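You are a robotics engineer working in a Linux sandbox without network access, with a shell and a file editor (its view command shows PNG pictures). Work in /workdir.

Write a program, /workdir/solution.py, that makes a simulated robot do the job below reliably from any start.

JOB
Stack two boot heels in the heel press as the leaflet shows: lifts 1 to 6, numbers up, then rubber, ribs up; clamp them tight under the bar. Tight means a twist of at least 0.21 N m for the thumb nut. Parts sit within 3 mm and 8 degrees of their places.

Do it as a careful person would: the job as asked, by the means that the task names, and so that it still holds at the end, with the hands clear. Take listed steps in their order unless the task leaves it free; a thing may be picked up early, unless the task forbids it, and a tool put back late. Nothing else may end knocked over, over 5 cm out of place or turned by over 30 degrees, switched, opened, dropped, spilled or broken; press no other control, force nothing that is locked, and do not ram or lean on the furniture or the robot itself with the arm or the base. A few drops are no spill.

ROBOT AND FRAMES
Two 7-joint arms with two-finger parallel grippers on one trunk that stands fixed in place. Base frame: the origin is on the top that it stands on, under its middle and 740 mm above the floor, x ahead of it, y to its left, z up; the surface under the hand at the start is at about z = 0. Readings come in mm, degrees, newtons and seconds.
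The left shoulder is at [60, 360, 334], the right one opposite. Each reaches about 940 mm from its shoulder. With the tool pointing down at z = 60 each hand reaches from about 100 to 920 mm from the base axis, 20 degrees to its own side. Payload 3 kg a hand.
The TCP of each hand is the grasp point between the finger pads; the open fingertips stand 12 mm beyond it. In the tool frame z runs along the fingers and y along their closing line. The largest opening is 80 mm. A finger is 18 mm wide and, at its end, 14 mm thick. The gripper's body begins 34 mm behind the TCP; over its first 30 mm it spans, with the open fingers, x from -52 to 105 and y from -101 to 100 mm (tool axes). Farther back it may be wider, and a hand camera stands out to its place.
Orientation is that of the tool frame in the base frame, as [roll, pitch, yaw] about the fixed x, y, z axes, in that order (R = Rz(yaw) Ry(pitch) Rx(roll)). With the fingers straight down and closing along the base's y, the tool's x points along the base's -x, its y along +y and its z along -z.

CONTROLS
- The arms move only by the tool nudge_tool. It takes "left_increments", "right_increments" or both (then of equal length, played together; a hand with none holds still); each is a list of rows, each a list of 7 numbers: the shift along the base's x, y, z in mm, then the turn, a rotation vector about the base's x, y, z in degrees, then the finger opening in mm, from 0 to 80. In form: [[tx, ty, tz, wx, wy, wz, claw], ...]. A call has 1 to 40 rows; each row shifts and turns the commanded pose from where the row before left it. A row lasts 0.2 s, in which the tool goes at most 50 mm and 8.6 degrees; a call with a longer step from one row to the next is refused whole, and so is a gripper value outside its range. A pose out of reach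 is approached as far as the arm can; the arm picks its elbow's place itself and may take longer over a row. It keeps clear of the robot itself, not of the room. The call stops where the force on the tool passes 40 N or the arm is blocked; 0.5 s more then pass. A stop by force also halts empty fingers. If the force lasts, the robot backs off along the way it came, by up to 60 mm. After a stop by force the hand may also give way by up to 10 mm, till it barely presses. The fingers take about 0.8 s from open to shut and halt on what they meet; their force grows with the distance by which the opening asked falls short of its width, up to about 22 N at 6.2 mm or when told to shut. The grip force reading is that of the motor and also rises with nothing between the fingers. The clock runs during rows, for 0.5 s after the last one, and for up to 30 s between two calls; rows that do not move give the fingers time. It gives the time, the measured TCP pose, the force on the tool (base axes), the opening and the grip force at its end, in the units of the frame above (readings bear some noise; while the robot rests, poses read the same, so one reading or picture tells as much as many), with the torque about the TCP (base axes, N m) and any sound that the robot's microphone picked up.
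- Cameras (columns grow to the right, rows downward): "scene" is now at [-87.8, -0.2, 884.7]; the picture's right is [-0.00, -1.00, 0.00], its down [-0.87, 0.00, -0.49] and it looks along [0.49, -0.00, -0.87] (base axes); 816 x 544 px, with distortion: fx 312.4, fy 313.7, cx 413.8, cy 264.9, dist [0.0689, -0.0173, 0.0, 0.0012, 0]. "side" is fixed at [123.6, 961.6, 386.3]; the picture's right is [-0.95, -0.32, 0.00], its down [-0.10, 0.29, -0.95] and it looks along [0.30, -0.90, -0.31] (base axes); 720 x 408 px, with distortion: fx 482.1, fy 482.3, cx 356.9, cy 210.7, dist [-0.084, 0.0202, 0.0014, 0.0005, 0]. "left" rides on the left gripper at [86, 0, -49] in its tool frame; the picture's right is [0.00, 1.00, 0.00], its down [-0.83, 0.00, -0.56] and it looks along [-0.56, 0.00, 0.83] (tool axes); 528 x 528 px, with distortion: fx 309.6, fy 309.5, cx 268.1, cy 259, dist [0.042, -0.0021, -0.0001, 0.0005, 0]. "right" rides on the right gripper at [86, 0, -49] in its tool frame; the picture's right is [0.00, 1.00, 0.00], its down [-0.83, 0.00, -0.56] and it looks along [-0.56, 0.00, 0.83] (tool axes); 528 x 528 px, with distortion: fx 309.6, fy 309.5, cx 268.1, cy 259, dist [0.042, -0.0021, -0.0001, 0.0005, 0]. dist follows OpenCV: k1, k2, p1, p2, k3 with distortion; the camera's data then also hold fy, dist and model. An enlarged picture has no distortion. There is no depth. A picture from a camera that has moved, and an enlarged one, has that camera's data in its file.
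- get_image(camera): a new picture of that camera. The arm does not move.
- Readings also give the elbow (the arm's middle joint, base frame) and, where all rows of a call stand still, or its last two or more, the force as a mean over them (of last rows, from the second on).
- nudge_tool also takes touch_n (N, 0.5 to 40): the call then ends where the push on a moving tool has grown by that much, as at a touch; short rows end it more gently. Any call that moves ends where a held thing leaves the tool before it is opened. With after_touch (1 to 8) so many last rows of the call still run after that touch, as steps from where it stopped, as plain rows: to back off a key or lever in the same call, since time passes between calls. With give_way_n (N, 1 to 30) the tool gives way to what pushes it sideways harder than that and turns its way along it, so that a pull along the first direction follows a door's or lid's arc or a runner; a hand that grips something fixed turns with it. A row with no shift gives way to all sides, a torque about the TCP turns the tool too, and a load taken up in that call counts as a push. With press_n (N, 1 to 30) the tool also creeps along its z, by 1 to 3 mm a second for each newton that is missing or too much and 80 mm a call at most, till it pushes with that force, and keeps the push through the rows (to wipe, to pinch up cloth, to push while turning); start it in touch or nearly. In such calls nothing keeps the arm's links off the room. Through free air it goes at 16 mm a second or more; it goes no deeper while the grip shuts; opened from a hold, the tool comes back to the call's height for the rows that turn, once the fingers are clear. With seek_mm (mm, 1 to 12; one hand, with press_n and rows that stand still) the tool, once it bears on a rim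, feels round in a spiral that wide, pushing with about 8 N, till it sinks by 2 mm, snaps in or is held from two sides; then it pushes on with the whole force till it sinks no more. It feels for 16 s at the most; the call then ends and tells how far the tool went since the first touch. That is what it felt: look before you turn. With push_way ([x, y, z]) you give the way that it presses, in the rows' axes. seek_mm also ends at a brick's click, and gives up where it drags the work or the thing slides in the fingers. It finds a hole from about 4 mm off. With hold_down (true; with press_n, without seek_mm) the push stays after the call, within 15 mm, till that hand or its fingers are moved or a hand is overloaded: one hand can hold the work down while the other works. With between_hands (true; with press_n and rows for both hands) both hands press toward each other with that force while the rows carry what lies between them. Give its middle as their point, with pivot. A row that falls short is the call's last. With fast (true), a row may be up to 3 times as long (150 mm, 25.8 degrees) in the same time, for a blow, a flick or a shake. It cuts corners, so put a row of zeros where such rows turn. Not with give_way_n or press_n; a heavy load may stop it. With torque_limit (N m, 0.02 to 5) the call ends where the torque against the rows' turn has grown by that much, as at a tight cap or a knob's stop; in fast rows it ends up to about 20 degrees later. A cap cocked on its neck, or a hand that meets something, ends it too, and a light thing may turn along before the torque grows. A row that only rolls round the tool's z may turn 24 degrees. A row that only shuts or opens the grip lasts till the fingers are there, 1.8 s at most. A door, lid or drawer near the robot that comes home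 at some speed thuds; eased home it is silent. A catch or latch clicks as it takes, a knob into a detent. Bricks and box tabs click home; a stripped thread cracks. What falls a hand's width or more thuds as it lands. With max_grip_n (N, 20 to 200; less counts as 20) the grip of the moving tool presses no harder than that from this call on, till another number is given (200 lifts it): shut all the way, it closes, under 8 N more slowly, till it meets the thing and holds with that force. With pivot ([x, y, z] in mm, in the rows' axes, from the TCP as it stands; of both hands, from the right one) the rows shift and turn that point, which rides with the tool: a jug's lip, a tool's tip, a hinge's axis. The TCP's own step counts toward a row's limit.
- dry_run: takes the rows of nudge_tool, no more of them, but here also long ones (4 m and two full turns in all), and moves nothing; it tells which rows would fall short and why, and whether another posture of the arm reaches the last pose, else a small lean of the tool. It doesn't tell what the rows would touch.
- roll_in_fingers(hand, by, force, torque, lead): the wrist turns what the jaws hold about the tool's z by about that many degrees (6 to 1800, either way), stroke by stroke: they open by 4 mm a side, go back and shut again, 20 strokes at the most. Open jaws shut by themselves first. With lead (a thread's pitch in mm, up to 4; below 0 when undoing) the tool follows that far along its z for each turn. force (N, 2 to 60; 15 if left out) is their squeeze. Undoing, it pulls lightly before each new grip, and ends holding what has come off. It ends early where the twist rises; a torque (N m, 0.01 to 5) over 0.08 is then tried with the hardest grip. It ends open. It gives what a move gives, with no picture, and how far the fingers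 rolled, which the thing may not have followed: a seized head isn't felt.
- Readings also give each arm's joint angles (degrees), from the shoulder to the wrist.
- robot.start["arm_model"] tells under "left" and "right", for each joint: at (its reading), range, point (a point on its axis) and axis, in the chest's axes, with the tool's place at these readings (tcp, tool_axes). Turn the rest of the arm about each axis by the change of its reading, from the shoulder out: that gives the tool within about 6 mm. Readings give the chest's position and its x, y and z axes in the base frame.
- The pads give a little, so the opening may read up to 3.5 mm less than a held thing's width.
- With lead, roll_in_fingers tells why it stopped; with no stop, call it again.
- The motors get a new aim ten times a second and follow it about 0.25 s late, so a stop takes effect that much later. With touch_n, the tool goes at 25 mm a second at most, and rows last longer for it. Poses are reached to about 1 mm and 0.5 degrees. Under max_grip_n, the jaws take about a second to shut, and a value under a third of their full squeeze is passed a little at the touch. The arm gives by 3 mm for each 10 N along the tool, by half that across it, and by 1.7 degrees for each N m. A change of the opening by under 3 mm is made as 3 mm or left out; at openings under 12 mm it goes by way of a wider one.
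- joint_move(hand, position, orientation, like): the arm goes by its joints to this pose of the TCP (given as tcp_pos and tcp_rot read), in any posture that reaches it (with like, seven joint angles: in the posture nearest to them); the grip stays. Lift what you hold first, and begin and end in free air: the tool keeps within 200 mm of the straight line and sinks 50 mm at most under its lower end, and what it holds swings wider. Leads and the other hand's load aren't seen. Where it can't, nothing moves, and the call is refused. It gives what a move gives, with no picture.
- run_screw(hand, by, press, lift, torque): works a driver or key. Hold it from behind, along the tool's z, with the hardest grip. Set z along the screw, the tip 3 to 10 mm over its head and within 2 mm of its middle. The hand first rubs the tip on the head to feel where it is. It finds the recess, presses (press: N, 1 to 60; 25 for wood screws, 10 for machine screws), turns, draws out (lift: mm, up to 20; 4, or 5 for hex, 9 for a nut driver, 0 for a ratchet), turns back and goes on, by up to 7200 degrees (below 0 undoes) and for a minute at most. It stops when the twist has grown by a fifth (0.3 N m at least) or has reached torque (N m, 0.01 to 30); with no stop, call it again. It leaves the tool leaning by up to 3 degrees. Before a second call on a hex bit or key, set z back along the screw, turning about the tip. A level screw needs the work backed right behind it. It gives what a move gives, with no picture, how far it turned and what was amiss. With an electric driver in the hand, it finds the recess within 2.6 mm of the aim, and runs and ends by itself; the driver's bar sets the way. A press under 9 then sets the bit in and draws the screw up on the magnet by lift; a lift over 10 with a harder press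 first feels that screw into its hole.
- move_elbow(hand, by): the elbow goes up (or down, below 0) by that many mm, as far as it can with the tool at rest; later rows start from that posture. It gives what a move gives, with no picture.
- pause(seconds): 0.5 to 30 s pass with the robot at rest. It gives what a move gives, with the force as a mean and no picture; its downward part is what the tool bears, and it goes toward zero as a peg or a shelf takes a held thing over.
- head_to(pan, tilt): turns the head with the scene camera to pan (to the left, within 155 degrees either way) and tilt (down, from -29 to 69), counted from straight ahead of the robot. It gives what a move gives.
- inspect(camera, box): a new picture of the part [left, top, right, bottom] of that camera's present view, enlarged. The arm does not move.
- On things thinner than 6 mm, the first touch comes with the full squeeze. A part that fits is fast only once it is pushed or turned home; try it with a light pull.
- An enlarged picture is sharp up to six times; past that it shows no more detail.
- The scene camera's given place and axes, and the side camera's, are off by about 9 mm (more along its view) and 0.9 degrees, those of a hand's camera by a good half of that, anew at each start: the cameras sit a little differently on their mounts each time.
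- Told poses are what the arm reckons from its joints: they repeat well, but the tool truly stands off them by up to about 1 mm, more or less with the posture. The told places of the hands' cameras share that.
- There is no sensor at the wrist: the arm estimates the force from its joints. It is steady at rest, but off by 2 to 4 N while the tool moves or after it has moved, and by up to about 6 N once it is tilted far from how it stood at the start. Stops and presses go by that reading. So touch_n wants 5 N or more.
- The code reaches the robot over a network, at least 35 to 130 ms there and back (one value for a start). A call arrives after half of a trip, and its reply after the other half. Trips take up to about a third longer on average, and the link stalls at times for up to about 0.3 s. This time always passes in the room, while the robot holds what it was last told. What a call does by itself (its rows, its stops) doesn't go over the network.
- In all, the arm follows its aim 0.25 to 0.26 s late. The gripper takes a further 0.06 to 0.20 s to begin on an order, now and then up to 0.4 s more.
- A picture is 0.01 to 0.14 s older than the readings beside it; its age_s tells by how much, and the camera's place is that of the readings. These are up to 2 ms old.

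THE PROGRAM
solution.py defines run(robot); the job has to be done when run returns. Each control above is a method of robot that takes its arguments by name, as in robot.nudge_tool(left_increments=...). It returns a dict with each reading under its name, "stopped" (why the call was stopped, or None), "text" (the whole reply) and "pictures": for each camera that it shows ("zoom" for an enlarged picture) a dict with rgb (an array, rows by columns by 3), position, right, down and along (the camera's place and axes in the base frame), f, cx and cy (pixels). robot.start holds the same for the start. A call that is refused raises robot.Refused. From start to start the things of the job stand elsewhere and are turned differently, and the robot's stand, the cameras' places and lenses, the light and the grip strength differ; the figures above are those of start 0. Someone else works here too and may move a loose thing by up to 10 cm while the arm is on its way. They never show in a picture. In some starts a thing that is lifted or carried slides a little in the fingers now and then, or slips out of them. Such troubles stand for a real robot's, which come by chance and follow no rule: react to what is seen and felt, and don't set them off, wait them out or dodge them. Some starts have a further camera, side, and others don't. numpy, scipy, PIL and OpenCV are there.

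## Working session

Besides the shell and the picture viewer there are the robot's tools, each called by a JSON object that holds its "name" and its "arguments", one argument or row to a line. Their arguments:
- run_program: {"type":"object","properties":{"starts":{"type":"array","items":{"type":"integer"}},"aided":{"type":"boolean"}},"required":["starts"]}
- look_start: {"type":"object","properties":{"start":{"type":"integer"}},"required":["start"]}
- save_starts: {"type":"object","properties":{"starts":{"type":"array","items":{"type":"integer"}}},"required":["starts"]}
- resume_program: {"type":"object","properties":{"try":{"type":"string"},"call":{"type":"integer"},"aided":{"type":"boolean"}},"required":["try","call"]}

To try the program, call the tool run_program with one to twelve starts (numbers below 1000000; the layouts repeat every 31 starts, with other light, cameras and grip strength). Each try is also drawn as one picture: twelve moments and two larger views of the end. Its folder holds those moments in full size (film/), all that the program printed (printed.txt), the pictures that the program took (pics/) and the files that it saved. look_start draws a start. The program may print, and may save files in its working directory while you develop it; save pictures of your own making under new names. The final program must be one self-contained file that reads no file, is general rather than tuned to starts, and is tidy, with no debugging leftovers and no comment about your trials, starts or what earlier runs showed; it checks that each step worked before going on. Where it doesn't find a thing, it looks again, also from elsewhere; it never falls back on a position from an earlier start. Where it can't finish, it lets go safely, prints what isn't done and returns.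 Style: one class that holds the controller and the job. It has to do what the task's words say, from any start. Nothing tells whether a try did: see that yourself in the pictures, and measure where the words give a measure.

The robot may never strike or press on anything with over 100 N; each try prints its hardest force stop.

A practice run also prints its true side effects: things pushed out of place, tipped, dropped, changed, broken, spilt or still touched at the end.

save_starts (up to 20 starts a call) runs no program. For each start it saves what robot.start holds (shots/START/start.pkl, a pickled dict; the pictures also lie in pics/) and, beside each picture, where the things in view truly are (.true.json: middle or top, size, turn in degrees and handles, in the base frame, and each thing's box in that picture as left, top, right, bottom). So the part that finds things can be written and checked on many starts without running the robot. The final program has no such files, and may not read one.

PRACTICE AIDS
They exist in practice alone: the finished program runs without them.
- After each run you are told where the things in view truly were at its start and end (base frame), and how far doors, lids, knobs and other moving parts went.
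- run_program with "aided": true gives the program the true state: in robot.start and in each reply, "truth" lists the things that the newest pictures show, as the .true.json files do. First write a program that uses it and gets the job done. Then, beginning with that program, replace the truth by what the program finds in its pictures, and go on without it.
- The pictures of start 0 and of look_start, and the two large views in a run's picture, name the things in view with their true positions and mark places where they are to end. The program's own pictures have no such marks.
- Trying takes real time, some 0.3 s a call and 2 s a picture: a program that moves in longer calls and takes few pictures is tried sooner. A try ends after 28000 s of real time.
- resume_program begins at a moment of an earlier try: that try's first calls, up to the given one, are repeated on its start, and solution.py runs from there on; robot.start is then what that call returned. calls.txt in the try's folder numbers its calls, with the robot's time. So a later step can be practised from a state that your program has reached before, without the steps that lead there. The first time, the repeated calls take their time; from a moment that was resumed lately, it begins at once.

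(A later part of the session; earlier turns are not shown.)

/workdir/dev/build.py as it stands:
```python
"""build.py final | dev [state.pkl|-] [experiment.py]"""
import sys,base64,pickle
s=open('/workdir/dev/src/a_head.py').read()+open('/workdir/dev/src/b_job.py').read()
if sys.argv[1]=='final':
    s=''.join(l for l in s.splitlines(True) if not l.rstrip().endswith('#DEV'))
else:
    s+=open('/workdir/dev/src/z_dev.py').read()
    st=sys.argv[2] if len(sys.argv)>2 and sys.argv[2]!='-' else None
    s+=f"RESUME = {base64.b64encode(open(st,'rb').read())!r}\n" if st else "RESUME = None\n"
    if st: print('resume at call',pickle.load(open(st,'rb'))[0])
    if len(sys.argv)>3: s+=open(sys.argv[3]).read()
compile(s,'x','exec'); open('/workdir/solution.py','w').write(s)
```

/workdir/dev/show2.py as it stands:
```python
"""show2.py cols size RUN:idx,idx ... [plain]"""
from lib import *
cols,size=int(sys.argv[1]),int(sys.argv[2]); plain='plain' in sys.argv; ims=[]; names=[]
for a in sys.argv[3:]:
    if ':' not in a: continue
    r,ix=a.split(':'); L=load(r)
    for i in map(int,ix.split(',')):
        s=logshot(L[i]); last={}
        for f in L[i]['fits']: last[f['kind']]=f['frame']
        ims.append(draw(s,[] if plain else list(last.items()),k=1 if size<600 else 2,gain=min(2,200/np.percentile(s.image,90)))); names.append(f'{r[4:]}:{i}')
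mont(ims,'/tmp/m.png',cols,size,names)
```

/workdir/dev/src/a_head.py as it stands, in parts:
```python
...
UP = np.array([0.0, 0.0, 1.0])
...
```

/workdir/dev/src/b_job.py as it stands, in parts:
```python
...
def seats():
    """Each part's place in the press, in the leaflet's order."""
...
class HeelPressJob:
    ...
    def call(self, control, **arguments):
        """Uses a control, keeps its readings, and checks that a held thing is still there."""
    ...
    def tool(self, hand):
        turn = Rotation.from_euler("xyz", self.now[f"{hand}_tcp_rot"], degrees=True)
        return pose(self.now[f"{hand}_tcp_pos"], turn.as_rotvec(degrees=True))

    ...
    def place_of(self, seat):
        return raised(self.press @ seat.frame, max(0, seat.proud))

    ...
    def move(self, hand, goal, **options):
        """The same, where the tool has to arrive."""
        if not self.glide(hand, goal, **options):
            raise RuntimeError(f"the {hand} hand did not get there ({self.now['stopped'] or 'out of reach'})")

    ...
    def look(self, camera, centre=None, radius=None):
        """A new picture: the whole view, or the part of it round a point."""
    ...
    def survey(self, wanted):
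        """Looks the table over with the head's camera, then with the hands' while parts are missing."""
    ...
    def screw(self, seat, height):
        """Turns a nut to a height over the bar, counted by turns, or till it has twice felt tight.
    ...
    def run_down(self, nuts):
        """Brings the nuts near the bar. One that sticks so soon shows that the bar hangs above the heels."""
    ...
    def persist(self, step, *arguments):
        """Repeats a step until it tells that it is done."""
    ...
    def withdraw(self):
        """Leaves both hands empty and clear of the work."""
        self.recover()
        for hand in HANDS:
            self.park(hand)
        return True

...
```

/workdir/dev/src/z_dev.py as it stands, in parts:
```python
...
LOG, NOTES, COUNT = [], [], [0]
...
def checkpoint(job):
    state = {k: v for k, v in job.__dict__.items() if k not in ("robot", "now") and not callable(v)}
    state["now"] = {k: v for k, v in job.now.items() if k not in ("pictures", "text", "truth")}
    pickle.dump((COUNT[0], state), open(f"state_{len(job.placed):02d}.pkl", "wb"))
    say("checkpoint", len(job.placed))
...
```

{"name": "run_program", "arguments": {
  "starts": [113,111,116,99],
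  "aided": true
}}

```text
start 113: the program ran to its end; ended at 1521 s after 823 calls; force stops 0; side effects: none; picture: runs/056_start113/film.png
truly, at the start (base frame, mm): heel press middle [245.0, 299.0, 44.0], turned -97.0 degrees; heel lift middle [135.0, 531.0, 4.0], turned -105.0 degrees; heel lift middle [466.0, 21.0, 4.0], turned -54.0 degrees; heel lift middle [177.0, 120.0, 4.0], turned -80.0 degrees; heel lift middle [328.0, 496.0, 4.0], turned -87.0 degrees; heel lift middle [192.0, 40.0, 4.0], turned -99.0 degrees; heel lift middle [507.0, 503.0, 4.0], turned -89.0 degrees; heel lift middle [357.0, 100.0, 4.0], turned -89.0 degrees; heel lift middle [249.0, 472.0, 4.0], turned -93.0 degrees; heel lift middle [449.0, 235.0, 4.0], turned -100.0 degrees; heel lift middle [256.0, 587.0, 4.0], turned -52.0 degrees; heel lift middle [414.0, 494.0, 4.0], turned -85.0 degrees; heel lift middle [440.0, 131.0, 4.0], turned -78.0 degrees; rubber top piece middle [440.0, 389.0, 3.0], turned -111.0 degrees; rubber top piece middle [341.0, 9.0, 3.0], turned -75.0 degrees; clamp bar middle [355.0, 308.0, 6.0], turned -95.0 degrees
truly, at the end (base frame, mm): heel press middle [246.0, 299.0, 44.0], turned -98.0 degrees; heel lift middle [135.0, 531.0, 4.0], turned -105.0 degrees; heel lift middle [466.0, 21.0, 4.0], turned -54.0 degrees; heel lift middle [177.0, 120.0, 4.0], turned -80.0 degrees; heel lift middle [328.0, 496.0, 4.0], turned -87.0 degrees; heel lift middle [192.0, 40.0, 4.0], turned -99.0 degrees; heel lift middle [507.0, 503.0, 4.0], turned -89.0 degrees; heel lift middle [357.0, 100.0, 4.0], turned -89.0 degrees; heel lift middle [249.0, 472.0, 4.0], turned -93.0 degrees; heel lift middle [449.0, 235.0, 4.0], turned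 -100.0 degrees; heel lift middle [256.0, 587.0, 4.0], turned -52.0 degrees; heel lift middle [414.0, 494.0, 4.0], turned -85.0 degrees; heel lift middle [440.0, 131.0, 4.0], turned -78.0 degrees; rubber top piece middle [440.0, 389.0, 3.0], turned -111.0 degrees; rubber top piece middle [341.0, 9.0, 3.0], turned -75.0 degrees; clamp bar middle [240.0, 300.0, 67.0], turned -98.0 degrees
seek -28.3
hung (2.5, 0) 1.8
Trying again: the nut does not lie as it did.
seek -2.7
placed 3
calls 823 pictures 103 real 1046 cpu 104 MB 403

start 111: the program ran to its end; ended at 1832 s after 1070 calls; force stops 0; side effects: none; picture: runs/056_start111/film.png
truly, at the start (base frame, mm): heel press middle [223.0, 91.0, 44.0], turned -93.0 degrees; heel lift middle [245.0, 374.0, 4.0], turned -76.0 degrees; heel lift middle [463.0, -208.0, 4.0], turned -69.0 degrees; heel lift middle [247.0, -90.0, 4.0], turned -81.0 degrees; heel lift middle [334.0, 285.0, 4.0], turned -98.0 degrees; heel lift middle [229.0, -199.0, 4.0], turned -89.0 degrees; heel lift middle [461.0, 365.0, 4.0], turned -88.0 degrees; heel lift middle [334.0, -47.0, 4.0], turned -98.0 degrees; heel lift middle [212.0, 264.0, 4.0], turned -72.0 degrees; heel lift middle [423.0, 9.0, 4.0], turned -111.0 degrees; heel lift middle [376.0, 367.0, 4.0], turned -109.0 degrees; heel lift middle [486.0, 284.0, 4.0], turned -55.0 degrees; heel lift middle [438.0, -88.0, 4.0], turned -95.0 degrees; rubber top piece middle [474.0, 184.0, 3.0], turned -67.0 degrees; rubber top piece middle [381.0, -201.0, 3.0], turned -73.0 degrees; clamp bar middle [344.0, 115.0, 6.0], turned -94.0 degrees
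truly, at the end (base frame, mm): heel press middle [221.0, 90.0, 44.0], turned -90.0 degrees; heel lift middle [245.0, 374.0, 4.0], turned -76.0 degrees; heel lift middle [463.0, -208.0, 4.0], turned -69.0 degrees; heel lift middle [247.0, -90.0, 4.0], turned -81.0 degrees; heel lift middle [334.0, 285.0, 4.0], turned -98.0 degrees; heel lift middle [229.0, -199.0, 4.0], turned -89.0 degrees; heel lift middle [461.0, 365.0, 4.0], turned -88.0 degrees; heel lift middle [334.0, -47.0, 4.0], turned -98.0 degrees; heel lift middle [212.0, 264.0, 4.0], turned -72.0 degrees; heel lift middle [423.0, 9.0, 4.0], turned -111.0 degrees; heel lift middle [376.0, 367.0, 4.0], turned -109.0 degrees; heel lift middle [486.0, 284.0, 4.0], turned -55.0 degrees; heel lift middle [438.0, -88.0, 4.0], turned -95.0 degrees; rubber top piece middle [474.0, 184.0, 3.0], turned -67.0 degrees; rubber top piece middle [381.0, -201.0, 3.0], turned -73.0 degrees; clamp bar middle [214.0, 90.0, 67.0], turned -90.0 degrees
hung (0, 2.5) 1.7
seek -8.4
seek -2.9
placed 3
calls 1070 pictures 117 real 1357 cpu 117 MB 247

start 116: the program ran to its end; ended at 1321 s after 731 calls; force stops 0; side effects: none; picture: runs/056_start116/film.png
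truly, at the start (base frame, mm): heel press middle [227.0, 115.0, 44.0], turned -93.0 degrees; heel lift middle [229.0, 368.0, 4.0], turned -110.0 degrees; heel lift middle [408.0, -237.0, 4.0], turned -85.0 degrees; heel lift middle [196.0, -66.0, 4.0], turned -59.0 degrees; heel lift middle [337.0, 291.0, 4.0], turned -121.0 degrees; heel lift middle [127.0, -174.0, 4.0], turned -66.0 degrees; heel lift middle [483.0, 383.0, 4.0], turned -111.0 degrees; heel lift middle [326.0, -71.0, 4.0], turned -76.0 degrees; heel lift middle [235.0, 279.0, 4.0], turned -91.0 degrees; heel lift middle [478.0, 5.0, 4.0], turned -113.0 degrees; heel lift middle [338.0, 418.0, 4.0], turned -81.0 degrees; heel lift middle [442.0, 266.0, 4.0], turned -59.0 degrees; heel lift middle [403.0, -155.0, 4.0], turned -108.0 degrees; rubber top piece middle [476.0, 192.0, 3.0], turned -101.0 degrees; rubber top piece middle [228.0, -205.0, 3.0], turned -87.0 degrees; clamp bar middle [371.0, 91.0, 6.0], turned -95.0 degrees
truly, at the end (base frame, mm): heel press middle [225.0, 116.0, 44.0], turned -92.0 degrees; heel lift middle [229.0, 368.0, 4.0], turned -110.0 degrees; heel lift middle [408.0, -237.0, 4.0], turned -85.0 degrees; heel lift middle [196.0, -66.0, 4.0], turned -59.0 degrees; heel lift middle [337.0, 291.0, 4.0], turned -121.0 degrees; heel lift middle [127.0, -174.0, 4.0], turned -66.0 degrees; heel lift middle [483.0, 383.0, 4.0], turned -111.0 degrees; heel lift middle [326.0, -71.0, 4.0], turned -76.0 degrees; heel lift middle [235.0, 279.0, 4.0], turned -91.0 degrees; heel lift middle [478.0, 5.0, 4.0], turned -113.0 degrees; heel lift middle [338.0, 418.0, 4.0], turned -81.0 degrees; heel lift middle [442.0, 266.0, 4.0], turned -59.0 degrees; heel lift middle [403.0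, -155.0, 4.0], turned -108.0 degrees; rubber top piece middle [476.0, 192.0, 3.0], turned -101.0 degrees; rubber top piece middle [228.0, -205.0, 3.0], turned -87.0 degrees; clamp bar middle [218.0, 117.0, 67.0], turned -92.0 degrees
hung (0, 2.5) 1.9
seek -8.5
Trying again: the nut does not lie as it did.
placed 3
calls 731 pictures 92 real 920 cpu 100 MB 269

start 99: the program ran to its end; ended at 1095 s after 614 calls; force stops 0; side effects: none; picture: runs/056_start99/film.png
truly, at the start (base frame, mm): heel press middle [272.0, 312.0, 44.0], turned -86.0 degrees; heel lift middle [140.0, 510.0, 4.0], turned -118.0 degrees; heel lift middle [523.0, 39.0, 4.0], turned -62.0 degrees; heel lift middle [253.0, 110.0, 4.0], turned -118.0 degrees; heel lift middle [345.0, 489.0, 4.0], turned -106.0 degrees; heel lift middle [157.0, 131.0, 4.0], turned -120.0 degrees; heel lift middle [443.0, 578.0, 4.0], turned -119.0 degrees; heel lift middle [339.0, 115.0, 4.0], turned -103.0 degrees; heel lift middle [261.0, 475.0, 4.0], turned -85.0 degrees; heel lift middle [461.0, 220.0, 4.0], turned -97.0 degrees; heel lift middle [295.0, 583.0, 4.0], turned -50.0 degrees; heel lift middle [471.0, 454.0, 4.0], turned -105.0 degrees; heel lift middle [421.0, 82.0, 4.0], turned -68.0 degrees; rubber top piece middle [458.0, 377.0, 3.0], turned -92.0 degrees; rubber top piece middle [262.0, 24.0, 3.0], turned -121.0 degrees; clamp bar middle [376.0, 295.0, 6.0], turned -87.0 degrees
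truly, at the end (base frame, mm): heel press middle [271.0, 311.0, 44.0], turned -88.0 degrees; heel lift middle [140.0, 510.0, 4.0], turned -118.0 degrees; heel lift middle [523.0, 39.0, 4.0], turned -62.0 degrees; heel lift middle [253.0, 110.0, 4.0], turned -118.0 degrees; heel lift middle [345.0, 489.0, 4.0], turned -106.0 degrees; heel lift middle [157.0, 131.0, 4.0], turned -120.0 degrees; heel lift middle [443.0, 578.0, 4.0], turned -119.0 degrees; heel lift middle [339.0, 115.0, 4.0], turned -103.0 degrees; heel lift middle [261.0, 475.0, 4.0], turned -85.0 degrees; heel lift middle [461.0, 220.0, 4.0], turned -97.0 degrees; heel lift middle [295.0, 583.0, 4.0], turned -50.0 degrees; heel lift middle [471.0, 454.0, 4.0], turned -105.0 degrees; heel lift middle [421.0, 82.0, 4.0], turned -68.0 degrees; rubber top piece middle [458.0, 377.0, 3.0], turned -92.0 degrees; rubber top piece middle [262.0, 24.0, 3.0], turned -121.0 degrees; clamp bar middle [264.0, 310.0, 67.0], turned -88.0 degrees
hung (2.5, 0) 1.5
placed 3
calls 614 pictures 76 real 760 cpu 60 MB 263
```

```bash
cd /workdir/runs; for s in 056_start113 056_start111 056_start116 056_start99; do echo $s; for side in 1 -1; do grep "] twist $side " $s/notes.txt | awk '$6<2.3{printf "%s%s%s ", ($4<0?"<":""), $5, ($7=="SLID"?"s":""); if (NR%8==0) printf "[%s] ", $6}' | sed 's/0\././g'; echo; done; done
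```

```text
056_start113
.20 .46s .20s [2.00] .24s <.05s -.08 .02 .02 -.03 .00 -.11 .03 [1.32] .03 -.03 -.03 -.05 -.07 -.03s -.03 .02 [.38] -.03 -.03 -.03 .00 .03 -.03s .15 .32 [-.52] .15 .02s .06 .10 .23 .09s .42s .26 [-1.44] .24 
.15s .52s .10s .18 .33s <-.01s .01 [1.99] -.08 -.01 -.01 .00 -.11 .15 -.02 -.01 [.95] -.02 .00 .06 -.04 .02 .11 .06 .20s [-.04] .20 .36 .15 .11 .13 .13 .16 .25 [-1.00] .29 .05 .03 .43 .37 
056_start111
.21s .22 .06s [1.81] .13s .16s .19s .14s .05s <-.03 <-.07s .00 .00 -.02s -.03 [1.62] -.01 -.01 .03 -.01 .01 .23 -.08 -.12 [.67] -.04s -.07 .00 -.09 .04 -.05s .02 .03s [-.22] .00 -.06 .32 .02 .00s .20 .09s -.09s [-1.14] .16s -.30s .12s .22 .10s .03s .05s .04s [-2.14] .12s .16s .06 -.08s .03s .11 .01s .16 [-3.15] .09 -.02s -.03s .35 -.18 -.17s -.15s -.13s [-4.08] -.16 -.05s -.12 .12s .32s .00s .17 .07s [-5.03] -.19 .13 .27s -.11s .21s .23s 
.06s .08s .08s [1.89] .13s .11 .09 .06s .31s .01s <-.03s <.00 [1.95] -.15 .05 -.03 [1.74] -.04s .04 -.02 -.06 -.03 .00 -.09 -.01 [.75] -.04 .11 -.02 -.06 .04 .10 -.04s .20 [-.09] .05s -.13s .13 -.02s .27s .08 .30s .06s [-1.05] .10 .12s .21s .06 .19s -.05 .12s .08 [-2.05] .14s .13 .14 -.05s .19 .14s -.04 .20s [-2.97] -.13s .34s .34s .08s .36s -.02s -.05s -.02 [-4.04] -.04s -.04 -.03s .26s .16s .13s -.09 .11s [-5.00] .39s 
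056_start116
-.03 -.08 .00 [1.93] .03 -.02 .08 .04 -.04 .03 -.13 -.08 [.95] -.01 -.08 .01 -.12 -.04 -.04 .13s .01s [.11] .01 .07 .15s -.08s -.12s .13 .10s .05 [-.85] .20s -.01s .06 .02 .24s .00s .27s -.05s [-1.84] .01 .20s .32 -.02s -.15 .08s .25s .22s [-2.79] .05s -.06s .02 
-.01 .00 -.01 [1.93] .01 -.01 -.01 .04 -.10 -.02 -.01 .03 [.94] .21 .27 .01 -.05 .01 .19 .47s .03 [.07] .36s -.06s .13 .04 .21s .04 .24 .31 [-.80] .30s -.15s .11 .28 .06 -.05s .06 -.11s [-1.81] .11 .17 
056_start99
.09 -.02 -.07 [1.94] -.04 .01 -.04 -.03 .04 .03 -.04 -.03 [.90] -.03 .03 -.02 .02 .04 .03 .09s .22s [.09] .31 .23s .10 .29s .21s .29 .17s .26s [-.84] .18s .07 .23s .16s .28s 
.03 .14 -.02 [1.99] -.10 .00 .02 -.17 -.02 -.02 -.01 .02 [1.01] .02 -.02 -.02 .02 .00 .06 .13s .16 [-.00] .30s -.08s .27s .19s .22s .05s .09s .09s [-.92] .26s .06s .05s .27 .05s .22s .29s 
```

```bash
cd /workdir/dev; grep -n "fit#.* nut" ../runs/056_start111/notes.txt | tail -8 | cut -c1-150; python3 show2.py 4 400 056_111:109,110,111,112,113,114,115,116 plain
```

```text
1321:[935]   fit#106 nut at [214.4  -6.3  72.6] d [-0.8  0.3 -0.4 -0.  -0.   0. ] seen 1.00 match 0.97 holes 0.77
1343:[952]   fit#107 nut at [214.6  -6.4  72.4] d [-0.9  0.3 -0.6 -0.  -0.   0. ] seen 1.00 match 0.97 holes 0.69
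1356:[962]   fit#109 nut at [217.2 189.   73. ] d [-0.4  0.4 -0.  -0.   0.   0. ] seen 1.00 match 0.98 holes 1.00
1375:[977]   fit#110 nut at [217.3 189.9  73. ] d [ 0.1  0.1  0.  -0.   0.   0. ] seen 1.00 match 0.92 holes 0.54
1403:[999]   fit#112 nut at [214.6  -6.9  72.8] d [-0.5  0.3 -0.2 -0.   0.  -0. ] seen 1.00 match 0.90 holes 0.92
1422:[1014]   fit#113 nut at [214.9  -7.1  72.7] d [-0.8 -0.7 -0.3 -0.   0.  -0. ] seen 1.00 match 0.90 holes 0.69
1450:[1036]   fit#115 nut at [216.4 189.   73. ] d [-0.4  0.4 -0.  -0.   0.  -0. ] seen 1.00 match 0.87 holes 1.00
1469:[1051]   fit#116 nut at [216.3 189.8  73. ] d [ 0.2 -0.1  0.  -0.   0.   0. ] seen 1.00 match 0.97 holes 0.62
0
```

View /tmp/m.png

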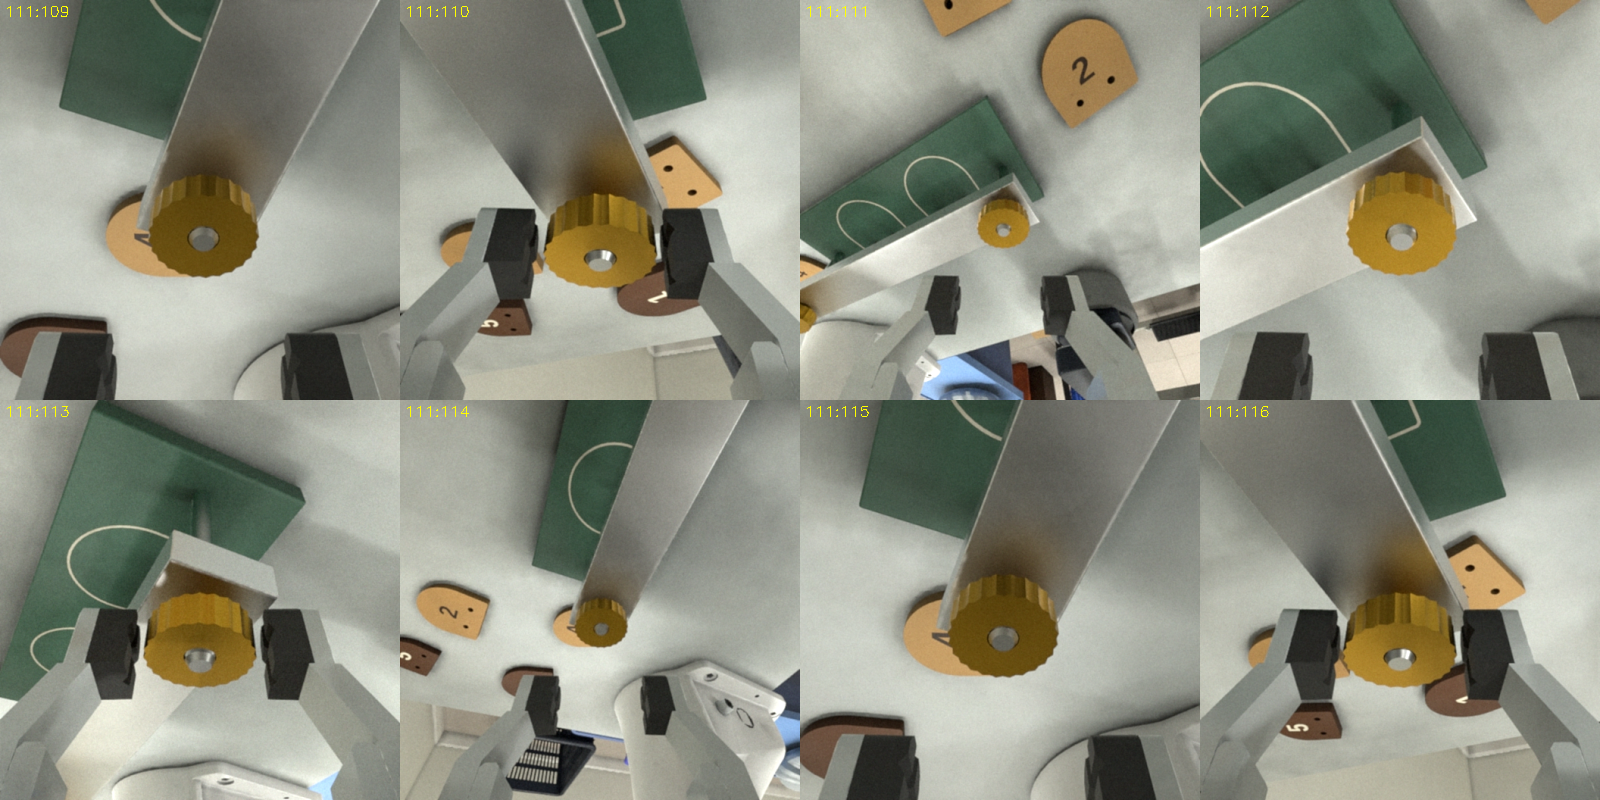

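```bash
cd /workdir/dev; grep -n "^def " src/a_head.py | tr '\n' ';' ; echo; grep -n "def sample" -A8 src/a_head.py; cat > /tmp/ph.py <<'EOF'
import sys; sys.path.insert(0,'/workdir/dev')
from lib import *
import inspect
print(inspect.getsource(logshot)); print(inspect.getsource(load))
EOF
python3 /tmp/ph.py
```

```text
24:def pose(shift=(0, 0, 0), turn=(0, 0, 0)):;34:def turn_of(frame):;38:def near(first, second, distance, angle):;44:def raised(frame, height):;48:def twisted(frame, angle):;53:def levelled(frame):;59:def carry(frame, points):;64:def grid(*ranges):;70:def scattered(frames, favourite, spacing, number=5):;79:def box(centre, half, rounding=0.0, frame=np.eye(4), skin=0.0):;84:def gaps(boxes, centres, radii):;95:def trace(corners, spacing, closed=True):;107:def circle(x, y, z, radius):;112:def rectangle(length, width, z=0):;116:def heel_outline(width, length):;132:def shape(size, rim=NO_EDGES, holes=(), lines=NO_EDGES, colour=None):;139:def heel_shape(level):;146:def press_shape():;156:def leaflet_shape():;175:def edges(kind, eye):;185:def askew(thing):;190:def body(kind, frame):;213:def beads(link, first, last, radius, number=1):;236:def gripper_spheres(opening):;241:def link_step(index, angles):;246:def link_frames(joints):;254:def tool_at(hand, joints):;258:def arm_spheres(hand, joints, spheres):;265:def solve_joints(hand, tool):;290:def project(shot, points):;297:def project_edges(shot, frame, lines):;306:def sample(image, pixels):;312:def slopes(image, blur):;317:def visible(shot, points, blockers=()):;335:def edge_field(shot, point, step):;345:def alignment(field, pixels, normals):;351:def upper_edges(kind, most):;357:def search(shot, kind, candidates, step):;365:def edges_near(shot, frame, lines, sorts, reach):;387:def fit(shot, kind, guess, spread, blockers=(),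 reach=3.0):;415:def merit(found):;419:def around(frame, x=0, y=0, z=0, roll=0, pitch=0, yaw=0):;425:def coloured_spots(shot, centre, span, blockers):;443:def colour_of(shot, centre, radius):;455:def likeness(shot, colour):;464:def has_colour(shot, kind, frame):;471:def evidence(shot, colour, known):;485:def stray_seeds(shots, maps, kind, centre, known, random):;505:def resemblance(shot, field, colours, kind, frames, step):;526:def stray_poses(shots, kind, centre, known, random):;545:def turned_over(kind):;550:def face_down(shot, found):;
306:def sample(image, pixels):
307-    """The image's values at a table of pixels."""
308-    return cv2.remap(image, pixels.astype(np.float32), None, cv2.INTER_LINEAR,
309-                     borderMode=cv2.BORDER_REPLICATE)
310-
311-
312-def slopes(image, blur):
313-    smooth = cv2.GaussianBlur(image, None, blur)
314-    return [cv2.Sobel(smooth, -1, *order, scale=1 / 8) for order in ((1, 0), (0, 1))]
0
def logshot(e):
    im=(cv2.imread(e['png']) if isinstance(e['png'],str) else cv2.imdecode(e['png'],1)).astype(np.float32)
    return Record(eye=e['eye'],focal=e['focal'],centre=e['centre'],image=im,slopes=slopes(im,1.0),spheres=e['spheres'])

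def load(run):
    d=f'/workdir/runs/{run[:3]}_start{run[4:]}'; L=pickle.load(open(d+'/log.pkl','rb'))
    for e in L:
        if isinstance(e['png'],int): e['png']=f"{d}/shots/{e['png']}.png"
    return L
```

```bash
cd /workdir/dev; cat > e24.py <<'EOF'
def EXPERIMENT(job):
    job.persist(job.prepare)
    job.seats = job.seats[-3:]
    job.survey("bar")
    for n in (1, 2, 3): job.persist(job.build, n)
    nuts = job.seats[-2:]
    job.run_down(nuts)
    for seat in nuts: job.persist(job.screw, seat, 0.75)
    checkpoint(job)
    stroke = job.stroke
    def probe(hand, angle, width):
        start = job.aim[hand]
        def snap(label, twist=0.0):
            job.move(hand, start)
            place = job.place_of(seat); shot = job.look(hand, place[:3, 3] + 14 * UP, 28)
            LOG[-1]["label"] = (seat.side, label, twist, place, job.press.copy())
        snap("first")
        for k in range(30):
            angle = 7.0 if False else job.random.uniform(22, 45)
            snap(round(angle), stroke(hand, angle, width).twist)
        if start[2, 2] < -0.99:
            for tq in (0.21, 0.25, 0.3, 1.0):
                r = job.call("roll_in_fingers", hand=hand, by=120, force=22, torque=tq, lead=1.25); job.aim[hand] = job.tool(hand)
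                snap(f"roll {tq} {'rose' in str(r['stopped'])}")
        return Record(twist=0, slid=False)
    job.stroke = probe
    for seat in nuts: job.screw(seat, seat.proud - 0.01)
    job.withdraw()
EOF
python3 build.py dev - e24.py
```

```text
(no output)
```

{"name": "run_program", "arguments": {
  "starts": [111,100],
  "aided": true
}}

```text
start 111: the program ran to its end; ended at 1189 s after 687 calls; force stops 0; side effects: none; picture: runs/057_start111/film.png
truly, at the start (base frame, mm): heel press middle [223.0, 91.0, 44.0], turned -93.0 degrees; heel lift middle [245.0, 374.0, 4.0], turned -76.0 degrees; heel lift middle [463.0, -208.0, 4.0], turned -69.0 degrees; heel lift middle [247.0, -90.0, 4.0], turned -81.0 degrees; heel lift middle [334.0, 285.0, 4.0], turned -98.0 degrees; heel lift middle [229.0, -199.0, 4.0], turned -89.0 degrees; heel lift middle [461.0, 365.0, 4.0], turned -88.0 degrees; heel lift middle [334.0, -47.0, 4.0], turned -98.0 degrees; heel lift middle [212.0, 264.0, 4.0], turned -72.0 degrees; heel lift middle [423.0, 9.0, 4.0], turned -111.0 degrees; heel lift middle [376.0, 367.0, 4.0], turned -109.0 degrees; heel lift middle [486.0, 284.0, 4.0], turned -55.0 degrees; heel lift middle [438.0, -88.0, 4.0], turned -95.0 degrees; rubber top piece middle [474.0, 184.0, 3.0], turned -67.0 degrees; rubber top piece middle [381.0, -201.0, 3.0], turned -73.0 degrees; clamp bar middle [344.0, 115.0, 6.0], turned -94.0 degrees
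truly, at the end (base frame, mm): heel press middle [221.0, 92.0, 44.0], turned -92.0 degrees; heel lift middle [245.0, 374.0, 4.0], turned -76.0 degrees; heel lift middle [463.0, -208.0, 4.0], turned -69.0 degrees; heel lift middle [247.0, -90.0, 4.0], turned -81.0 degrees; heel lift middle [334.0, 285.0, 4.0], turned -98.0 degrees; heel lift middle [229.0, -199.0, 4.0], turned -89.0 degrees; heel lift middle [461.0, 365.0, 4.0], turned -88.0 degrees; heel lift middle [334.0, -47.0, 4.0], turned -98.0 degrees; heel lift middle [212.0, 264.0, 4.0], turned -72.0 degrees; heel lift middle [423.0, 9.0, 4.0], turned -111.0 degrees; heel lift middle [376.0, 367.0, 4.0], turned -109.0 degrees; heel lift middle [486.0, 284.0, 4.0], turned -55.0 degrees; heel lift middle [438.0, -88.0, 4.0], turned -95.0 degrees; rubber top piece middle [474.0, 184.0, 3.0], turned -67.0 degrees; rubber top piece middle [381.0, -201.0, 3.0], turned -73.0 degrees; clamp bar middle [215.0, 92.0, 67.0], turned -92.0 degrees
placed 3
calls 687 pictures 127 real 987 cpu 55 MB 243

start 100: the program ran to its end; ended at 757 s after 362 calls; force stops 0; side effects: none; picture: runs/057_start100/film.png
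truly, at the start (base frame, mm): heel press middle [239.0, 292.0, 44.0], turned -93.0 degrees; heel lift middle [459.0, 13.0, 4.0], turned -92.0 degrees; heel lift middle [220.0, 115.0, 4.0], turned -105.0 degrees; heel lift middle [352.0, 466.0, 4.0], turned -96.0 degrees; heel lift middle [185.0, 2.0, 4.0], turned -78.0 degrees; heel lift middle [438.0, 602.0, 4.0], turned -100.0 degrees; heel lift middle [319.0, 115.0, 4.0], turned -84.0 degrees; heel lift middle [256.0, 490.0, 4.0], turned -94.0 degrees; heel lift middle [473.0, 191.0, 4.0], turned -99.0 degrees; heel lift middle [340.0, 618.0, 4.0], turned -86.0 degrees; heel lift middle [433.0, 466.0, 4.0], turned -84.0 degrees; heel lift middle [459.0, 107.0, 4.0], turned -88.0 degrees; rubber top piece middle [466.0, 366.0, 3.0], turned -94.0 degrees; rubber top piece middle [371.0, 37.0, 3.0], turned -127.0 degrees; clamp bar middle [346.0, 295.0, 6.0], turned -99.0 degrees; thumb nut middle [438.0, 279.0, 7.0], turned -95.0 degrees
truly, at the end (base frame, mm): heel press middle [239.0, 292.0, 44.0], turned -93.0 degrees; heel lift middle [459.0, 13.0, 4.0], turned -92.0 degrees; heel lift middle [220.0, 115.0, 4.0], turned -105.0 degrees; heel lift middle [352.0, 466.0, 4.0], turned -96.0 degrees; heel lift middle [185.0, 2.0, 4.0], turned -78.0 degrees; heel lift middle [438.0, 602.0, 4.0], turned -100.0 degrees; heel lift middle [319.0, 115.0, 4.0], turned -84.0 degrees; heel lift middle [256.0, 490.0, 4.0], turned -94.0 degrees; heel lift middle [473.0, 191.0, 4.0], turned -99.0 degrees; heel lift middle [340.0, 618.0, 4.0], turned -86.0 degrees; heel lift middle [433.0, 466.0, 4.0], turned -84.0 degrees; heel lift middle [459.0, 107.0, 4.0], turned -88.0 degrees; rubber top piece middle [466.0,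 366.0, 3.0], turned -94.0 degrees; rubber top piece middle [371.0, 37.0, 3.0], turned -127.0 degrees; clamp bar middle [233.0, 291.0, 66.0], turned -93.0 degrees; thumb nut middle [377.0, 276.0, 15.0], turned -60.0 degrees
Trying again: the nut slipped out of the fingers.
Trying again: the fingers did not close on the nut.
Trying again: the nut is not to be seen.
Trying again: the nut is not to be seen.
Trying again: the nut is not to be seen.
Trying again: the nut is not to be seen.
Trying again: the nut is not to be seen.
Trying again: the nut is not to be seen.
Trying again: the nut is not to be seen.
Trying again: the nut is not to be seen.
Trying again: the nut is not to be seen.
Trying again: the nut is not to be seen.
Trying again: the nut is not to be seen.
Trying again: the nut is not to be seen.
Traceback (most recent call last):
  File "solution.py", line 1855, in run
    (EXPERIMENT or HeelPressJob.run)(job)
    ~~~~~~~~~~~~~~~~~~~~~~~~~~~~~~~~^^^^^
  File "solution.py", line 1868, in EXPERIMENT
    for n in (1, 2, 3): job.persist(job.build, n)
                        ~~~~~~~~~~~^^^^^^^^^^^^^^
  File "solution.py", line 1768, in persist
    raise RuntimeError(trouble or "a part does not stay in its place")
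RuntimeError: the nut is not to be seen

calls 362 pictures 155 real 693 cpu 273 MB 354
```

```bash
cd /workdir/dev; grep -n "TROUBLE\|plan " ../runs/057_start100/notes.txt | cut -c1-170 | head -12; awk -F'[][]' '$2>=84 && $2<=150' ../runs/057_start100/notes.txt | grep -v "fit#.*\(lift\|rubber\)" | cut -c1-190 | head -90
```

```text
138:[51] plan bar 0 [345.5  295.17] right 6.27 0 direct [233. 284.] [ 0. 30.  0.] [8. 0.]
168:[72] plan nut 1 [439.17 279.81] right 0.00 0 direct [228. 194.] [0. 0. 0.] [0. 0.]
178:[80] TROUBLE the nut slipped out of the fingers
328:[103] plan nut 1 [469.47 288.36] left 1.43 0 carry [300.  66.] [  58.   31. -106.] [-0. -1.]
334:[108] TROUBLE the fingers did not close on the nut
474:[131] TROUBLE the nut is not to be seen
611:[152] TROUBLE the nut is not to be seen
748:[173] TROUBLE the nut is not to be seen
885:[194] TROUBLE the nut is not to be seen
1022:[215] TROUBLE the nut is not to be seen
1159:[236] TROUBLE the nut is not to be seen
1296:[257] TROUBLE the nut is not to be seen
[85]     joint r t168 [ 581.5 -149.6  438.4] q [-10 -10  27 118  21  57  20] [ 1.  0. -1.  0. -0. -0.  0.] F [-0.7  3.6  1.8] w 79.60 
[86]     joint r t171 [ 298.3 -777.2  339.8] q [-76 -12  16 130  -1  62 -20] [ 4.  0. -4.  0. -1. -0.  0.] F [0.6 1.1 1. ] w 79.60 
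[87]     joint l t175 [311.2 766.5 281. ] q [  9 -11 -69 130   1  62 -20] [-1.  1.  1. -0.  1.  0. -0.] F [-2.1 -2.5 -0.5] w 80.00 
[88]     joint r t179 [ 507.1 -269.8  466.9] q [ 13 -29  -2 132   3  60  19] [-1.  0.  1. -0.  1.  0. -0.] F [1.2 0.1 1.2] w 79.60 
[89]     joint r t182 [266.8 291.  215.2] q [61 38  6 80 24 76 57] [-1.  0.  2. -0. -1. -0.  1.] F [-0.1  0.5  1.7] w 79.60 
[90]     nudge r t183 [267.1 290.9 215.4] q [61 38  6 80 24 76 57]  F [-0.2  0.5  1.8] w 79.60 
[91]   fit#26 press at [239.8 291.6   0. ] d [ 0.6 -0.   0.   0.   0.  -0. ] seen 0.65 match 0.99 holes 0.00
[91]   fit#26 bar at [234.1 291.4  61. ] d [ 1.1  0.3 -0.  -0.  -0.  -0.1] seen 1.00 match 0.90 holes 0.77
[92]     joint r t186 [ 568.2 -125.7  513.7] q [ 28 -10  -5 108   8  67  24] [-0.  0. -0. -0.  0.  0. -0.] F [1.2 2.3 2.4] w 79.60 
[93]     joint r t190 [ 297.5 -778.5  339.9] q [-77 -12  17 130   0  62 -20] [ 3.  0. -3.  0. -0.  0.  0.] F [1.3 1.4 1.3] w 79.60 
[100]   fit#28 nut at [379.6 277.3   0. ] d [-0.4 -0.3  0.  -0.   0.  -0.2] seen 1.00 match 0.69 holes 0.31
[100]   fit#31 nut at [380.1 277.2   0. ] d [ 0.1 -0.4  0.  -0.  -0.   0.1] seen 1.00 match 0.69 holes 0.23
[100]   fit#31 nut at [490.8 297.2   0. ] d [ 0.8 -0.5  0.   0.  -0.   0.1] seen 1.00 match 1.00 holes 1.00
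[100]   fit#33 nut at [379.9 277.3   0. ] d [-0.7 -0.6  0.  -0.  -0.  -0.4] seen 1.00 match 0.57 holes 0.23
[100]   fit#33 nut at [490.8 297.1  -0. ] d [ 0.2 -0.8 -0.   0.  -0.  -0.1] seen 1.00 match 1.00 holes 1.00
[101]     joint l t208 [338.7 290.8 196.3] q [ 12 -14  -1 154   6  70   8] [-0. -0.  0.  0.  0. -0.  0.] F [-0.9 -1.2 -1.6] w 80.00 
[102]     nudge l t209 [339.  291.1 196.3] q [ 11 -14  -1 154   6  70   8]  F [-0.9 -1.5 -1.7] w 80.00 
[103] stray nut 1.03@[382. 279.   5.] 0.91@[378. 277.  33.] 1.03@[383. 278.   2.] 0.68@[469. 288.  41.]
[103]   fit#34 nut at [381.2 278.3   5.5] d [-0.2  0.3  0.2 -0.8  0.1  0. ] seen 1.00 match 0.61 holes 0.23
[103]   fit#33 nut at [382.1 278.4   5.7] d [-0.1 -0.6  0.1 -0.2 -0.5 -0.1] seen 1.00 match 0.66 holes 0.23
[103]   fit#34 nut at [382.7 278.3   2.8] d [ 0.1 -0.   0.3  0.9  1.1  0. ] seen 1.00 match 0.75 holes 0.00
[103]   fit#33 nut at [383.4 278.6   2.9] d [ 0.5 -0.6  0.1 -0.8 -1.1  0. ] seen 1.00 match 0.67 holes 0.31
[103]   fit#34 nut at [377.3 276.5  32.7] d [ 0.2  0.   0.9  0.5 -1.3 -0. ] seen 1.00 match 0.34 holes 0.38
[103]   fit#33 nut at [377.6 276.7  32.4] d [ 0.5 -0.   0.5 -1.2 -1.1  0. ] seen 1.00 match 0.97 holes 0.23
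[103]   fit#34 nut at [469.7 289.2  40.9] d [ 0.3 -0.8 -0.2  0.6  0.4  0. ] seen 0.36 match 0.27 holes 0.00
[103]   fit#33 nut at [469.6 287.8  40.4] d [-0.3  0.5 -0.2 -0.   0.6  0. ] seen 1.00 match 0.87 holes 0.08
[103] plan nut 1 [469.47 288.36] left 1.43 0 carry [300.  66.] [  58.   31. -106.] [-0. -1.]
[104]     joint l t221 [465.7 287.2 134.6] q [  9   6  -2 142  16  49  24] [ 5.  0. -5. -0.  1.  0. -1.] F [-2.1 -0.9 -2. ] w 80.00 
[105]     nudge l t222 [465.6 286.7  92.8] q [  4  12   3 142  17  43  23]  F [-0.5 -0.2 -0.6] w 37.20 
[106]     nudge l t224 [465.3 286.6  67.8] q [  4  16   3 142  18  40  22]  F [-0.7 -0.9 -1. ] w 37.20 
[107]     nudge l t227 [465.3 286.5  48.3] q [  4  19   4 141  18  37  21]  F [-1.3 -0.4 -0.5] w 37.20 
[108]     nudge l t228 [465.3 286.6  48.3] q [  4  19   4 141  18  37  21]  F [-1.4 -0.5 -0.5] w 0.00 
[108] TROUBLE the fingers did not close on the nut
[109]     nudge l t230 [465.3 286.5  48.3] q [  4  19   4 141  18  37  21]  F [-1.3 -0.5 -0.5] w 6.10 
[110]     nudge l t232 [465.9 286.8 135. ] q [  4   6   2 142  15  49  25]  F [-3.6 -0.7 -2.4] w 6.10 
[111]     joint l t234 [251.7 169.8 217.3] q [ 44 -20   1 156   0  74   0] [-2. -0.  2.  0.  0. -0. -0.] F [-0.3 -1.  -1.3] w 6.10 
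[112]     nudge l t236 [252.2 170.3 217.5] q [ 44 -20   1 156   0  74   0]  F [-1.2 -1.5 -1.2] w 79.60 
[114]     joint l t238 [341.  278.  204.9] q [ 36 -13 -25 151   4  74 -14] [-0.  0.  0. -0.  0.  0.  0.] F [-1.1 -2.4 -1.5] w 79.60 
[115]     joint l t240 [310.5 766.9 281. ] q [  8 -11 -69 130   1  62 -21] [-2.  1.  1. -0.  1.  0. -1.] F [-0.6 -1.6 -1.3] w 79.60 
[116]     joint r t243 [ 525.4 -242.2  380.1] q [-15 -11  29 121   0  76  20] [ 1.  0. -1. -0. -0.  0.  0.] F [ 0.6  0.6 -0.6] w 79.60 
[117]     joint r t246 [268.  291.4 214.4] q [62 39  5 80 24 76 57] [-1.  0.  1. -0. -1. -0.  1.] F [0.6 0.5 0.6] w 79.60 
[118]     nudge r t247 [268.1 291.4 214.4] q [62 39  5 80 24 76 57]  F [0.6 0.5 0.5] w 79.60 
[119]   fit#36 press at [239.7 291.5   0. ] d [-0.8 -1.1  0.   0.   0.  -0. ] seen 0.70 match 0.98 holes 0.00
[119]   fit#36 bar at [234.1 291.2  61. ] d [-0.3 -0.6 -0.  -0.  -0.  -0. ] seen 1.00 match 0.90 holes 0.69
[120]     joint r t251 [ 563.6 -326.8  365.9] q [  1  -7   4 121  -3  69  26] [ 1.  0. -1. -0. -0.  0.  0.] F [-0.1  1.   1. ] w 79.60 
[121]     joint r t254 [ 297.7 -776.8  340.2] q [-78 -12  18 130   0  62 -20] [ 2.  0. -2.  0. -0.  0.  0.] F [1.4 2.5 0.5] w 79.60 
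[128]   fit#38 nut at [379.8 277.3   0. ] d [-0.2 -0.2  0.  -0.  -0.  -0.2] seen 1.00 match 0.67 holes 0.23
[128]   fit#41 nut at [379.9 276.9   0. ] d [-0.1 -0.5  0.  -0.  -0.   0.1] seen 1.00 match 0.57 holes 0.15
[128]   fit#41 nut at [490.8 297.1   0. ] d [ 0.8 -0.4  0.   0.  -0.  -0. ] seen 1.00 match 1.00 holes 1.00
[128]   fit#43 nut at [380.  277.1   0. ] d [ 0.5  0.8  0.  -0.  -0.  -0. ] seen 1.00 match 0.56 holes 0.38
[128]   fit#43 nut at [490.8 297.1  -0. ] d [-0.7  0.7 -0.   0.  -0.   0.1] seen 1.00 match 1.00 holes 1.00
[129]     joint l t272 [478.6 290.3 196.3] q [ 10   7  -2 128   4  74   6] [ 5. -0. -5.  0.  1. -0. -0.] F [-1.1  1.2  0.8] w 79.60 
[130]     nudge l t273 [478.7 290.7 196.5] q [ 10   7  -2 128   4  74   6]  F [-1.   1.2  0.6] w 79.60 
[131]   fit#44 nut at [489.3 296.6  -0. ] d [-0.7 -0.9 -0.   0.  -0.  -0.2] seen 1.00 match 0.79 holes 1.00
[131]   fit#44 nut at [489.3 296.6  -0. ] d [-0.7 -0.9 -0.   0.  -0.  -0.2] seen 1.00 match 0.79 holes 1.00
[131] stray nut 1.67@[493. 297.  -1.] 1.59@[490. 296.   4.] 1.09@[382. 278.  14.] 0.78@[456. 281.  50.]
[131]   fit#44 nut at [492.8 297.2  -0.9] d [ 0.1  0.  -0.1  0.   0.   0. ] seen 1.00 match 1.00 holes 1.00
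[131]   fit#43 nut at [493.4 297.6  -0.6] d [ 0.4 -0.7  0.1  5.3 -0.2 -0. ] seen 1.00 match 0.84 holes 1.00
[131] TROUBLE the nut is not to be seen
[132]     joint l t280 [251.7 170.5 218. ] q [ 44 -20   1 156   0  74   0] [-1. -0.  2.  0.  0. -0. -0.] F [-1.5 -3.   0. ] w 79.60 
[133]     nudge l t281 [251.9 170.5 218. ] q [ 44 -20   1 156   0  74  -1]  F [-1.1 -3.   0.3] w 79.60 
[135]     joint l t284 [443.2 534.5 381.5] q [ 19 -27 -42 131  -5  76 -19] [-1.  0.  0.  0.  0. -0. -1.] F [-1.7 -1.  -0.8] w 79.60 
[136]     joint l t285 [310.5 767.2 280.9] q [ 10 -12 -70 130   1  62 -20] [-0.  0.  0. -0.  1.  0. -0.] F [-1.3 -1.9 -1.8] w 79.60 
[137]     joint r t290 [ 366.9 -297.3  301.7] q [ 10 -24   1 145   1  83  16] [-1.  0.  0. -0.  0.  0. -0.] F [0.9 1.3 0.7] w 79.60 
[138]     joint r t292 [268.2 291.1 214.9] q [62 38  4 80 25 76 56] [-0. -0.  0.  0. -0. -0.  0.] F [1.6 1.  1.7] w 79.60 
[139]     nudge r t294 [268.1 291.  215.1] q [62 38  4 80 25 76 56]  F [1.5 1.1 1.8] w 79.60 
[140]   fit#46 press at [239.8 291.5   0. ] d [ 1. -1.  0.  0.  0.  0.] seen 0.71 match 0.98 holes 0.00
[140]   fit#46 bar at [234.2 291.3  61. ] d [ 1.4 -0.5 -0.  -0.  -0.  -0. ] seen 1.00 match 0.91 holes 0.81
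[141]     joint r t298 [ 479.2 -375.5  320.7] q [ -7 -10   2 129   7  79  31] [ 1.  0. -1. -0.  0.  0.  0.] F [0.5 2.  0.8] w 79.60 
[142]     joint r t301 [ 297.7 -777.5  339.8] q [-78 -12  18 130   0  62 -20] [ 2.  0. -2.  0. -0. -0.  0.] F [0.5 1.1 1.5] w 79.60 
[149]   fit#48 nut at [379.8 277.4   0. ] d [-0.2 -0.2  0.  -0.   0.  -0.3] seen 1.00 match 0.62 holes 0.23
[149]   fit#51 nut at [380.1 277.5   0. ] d [ 0.1 -0.   0.  -0.  -0.  -0. ] seen 1.00 match 0.69 holes 0.23
[149]   fit#51 nut at [490.8 297.2   0. ] d [ 0.8 -0.3  0.   0.  -0.   0.1] seen 1.00 match 1.00 holes 1.00
[149]   fit#53 nut at [380.  277.3   0. ] d [ 0.6  0.9  0.  -0.  -0.  -0. ] seen 1.00 match 0.61 holes 0.38
[149]   fit#53 nut at [490.8 297.1  -0. ] d [-0.7  0.7 -0.   0.  -0.   0. ] seen 1.00 match 1.00 holes 1.00
[150]     joint l t318 [478.4 289.7 196.5] q [  9   8  -1 128   4  74   6] [ 5.  0. -5. -0.  0.  0. -0.] F [-1.6 -1.1 -0.8] w 79.60 
```

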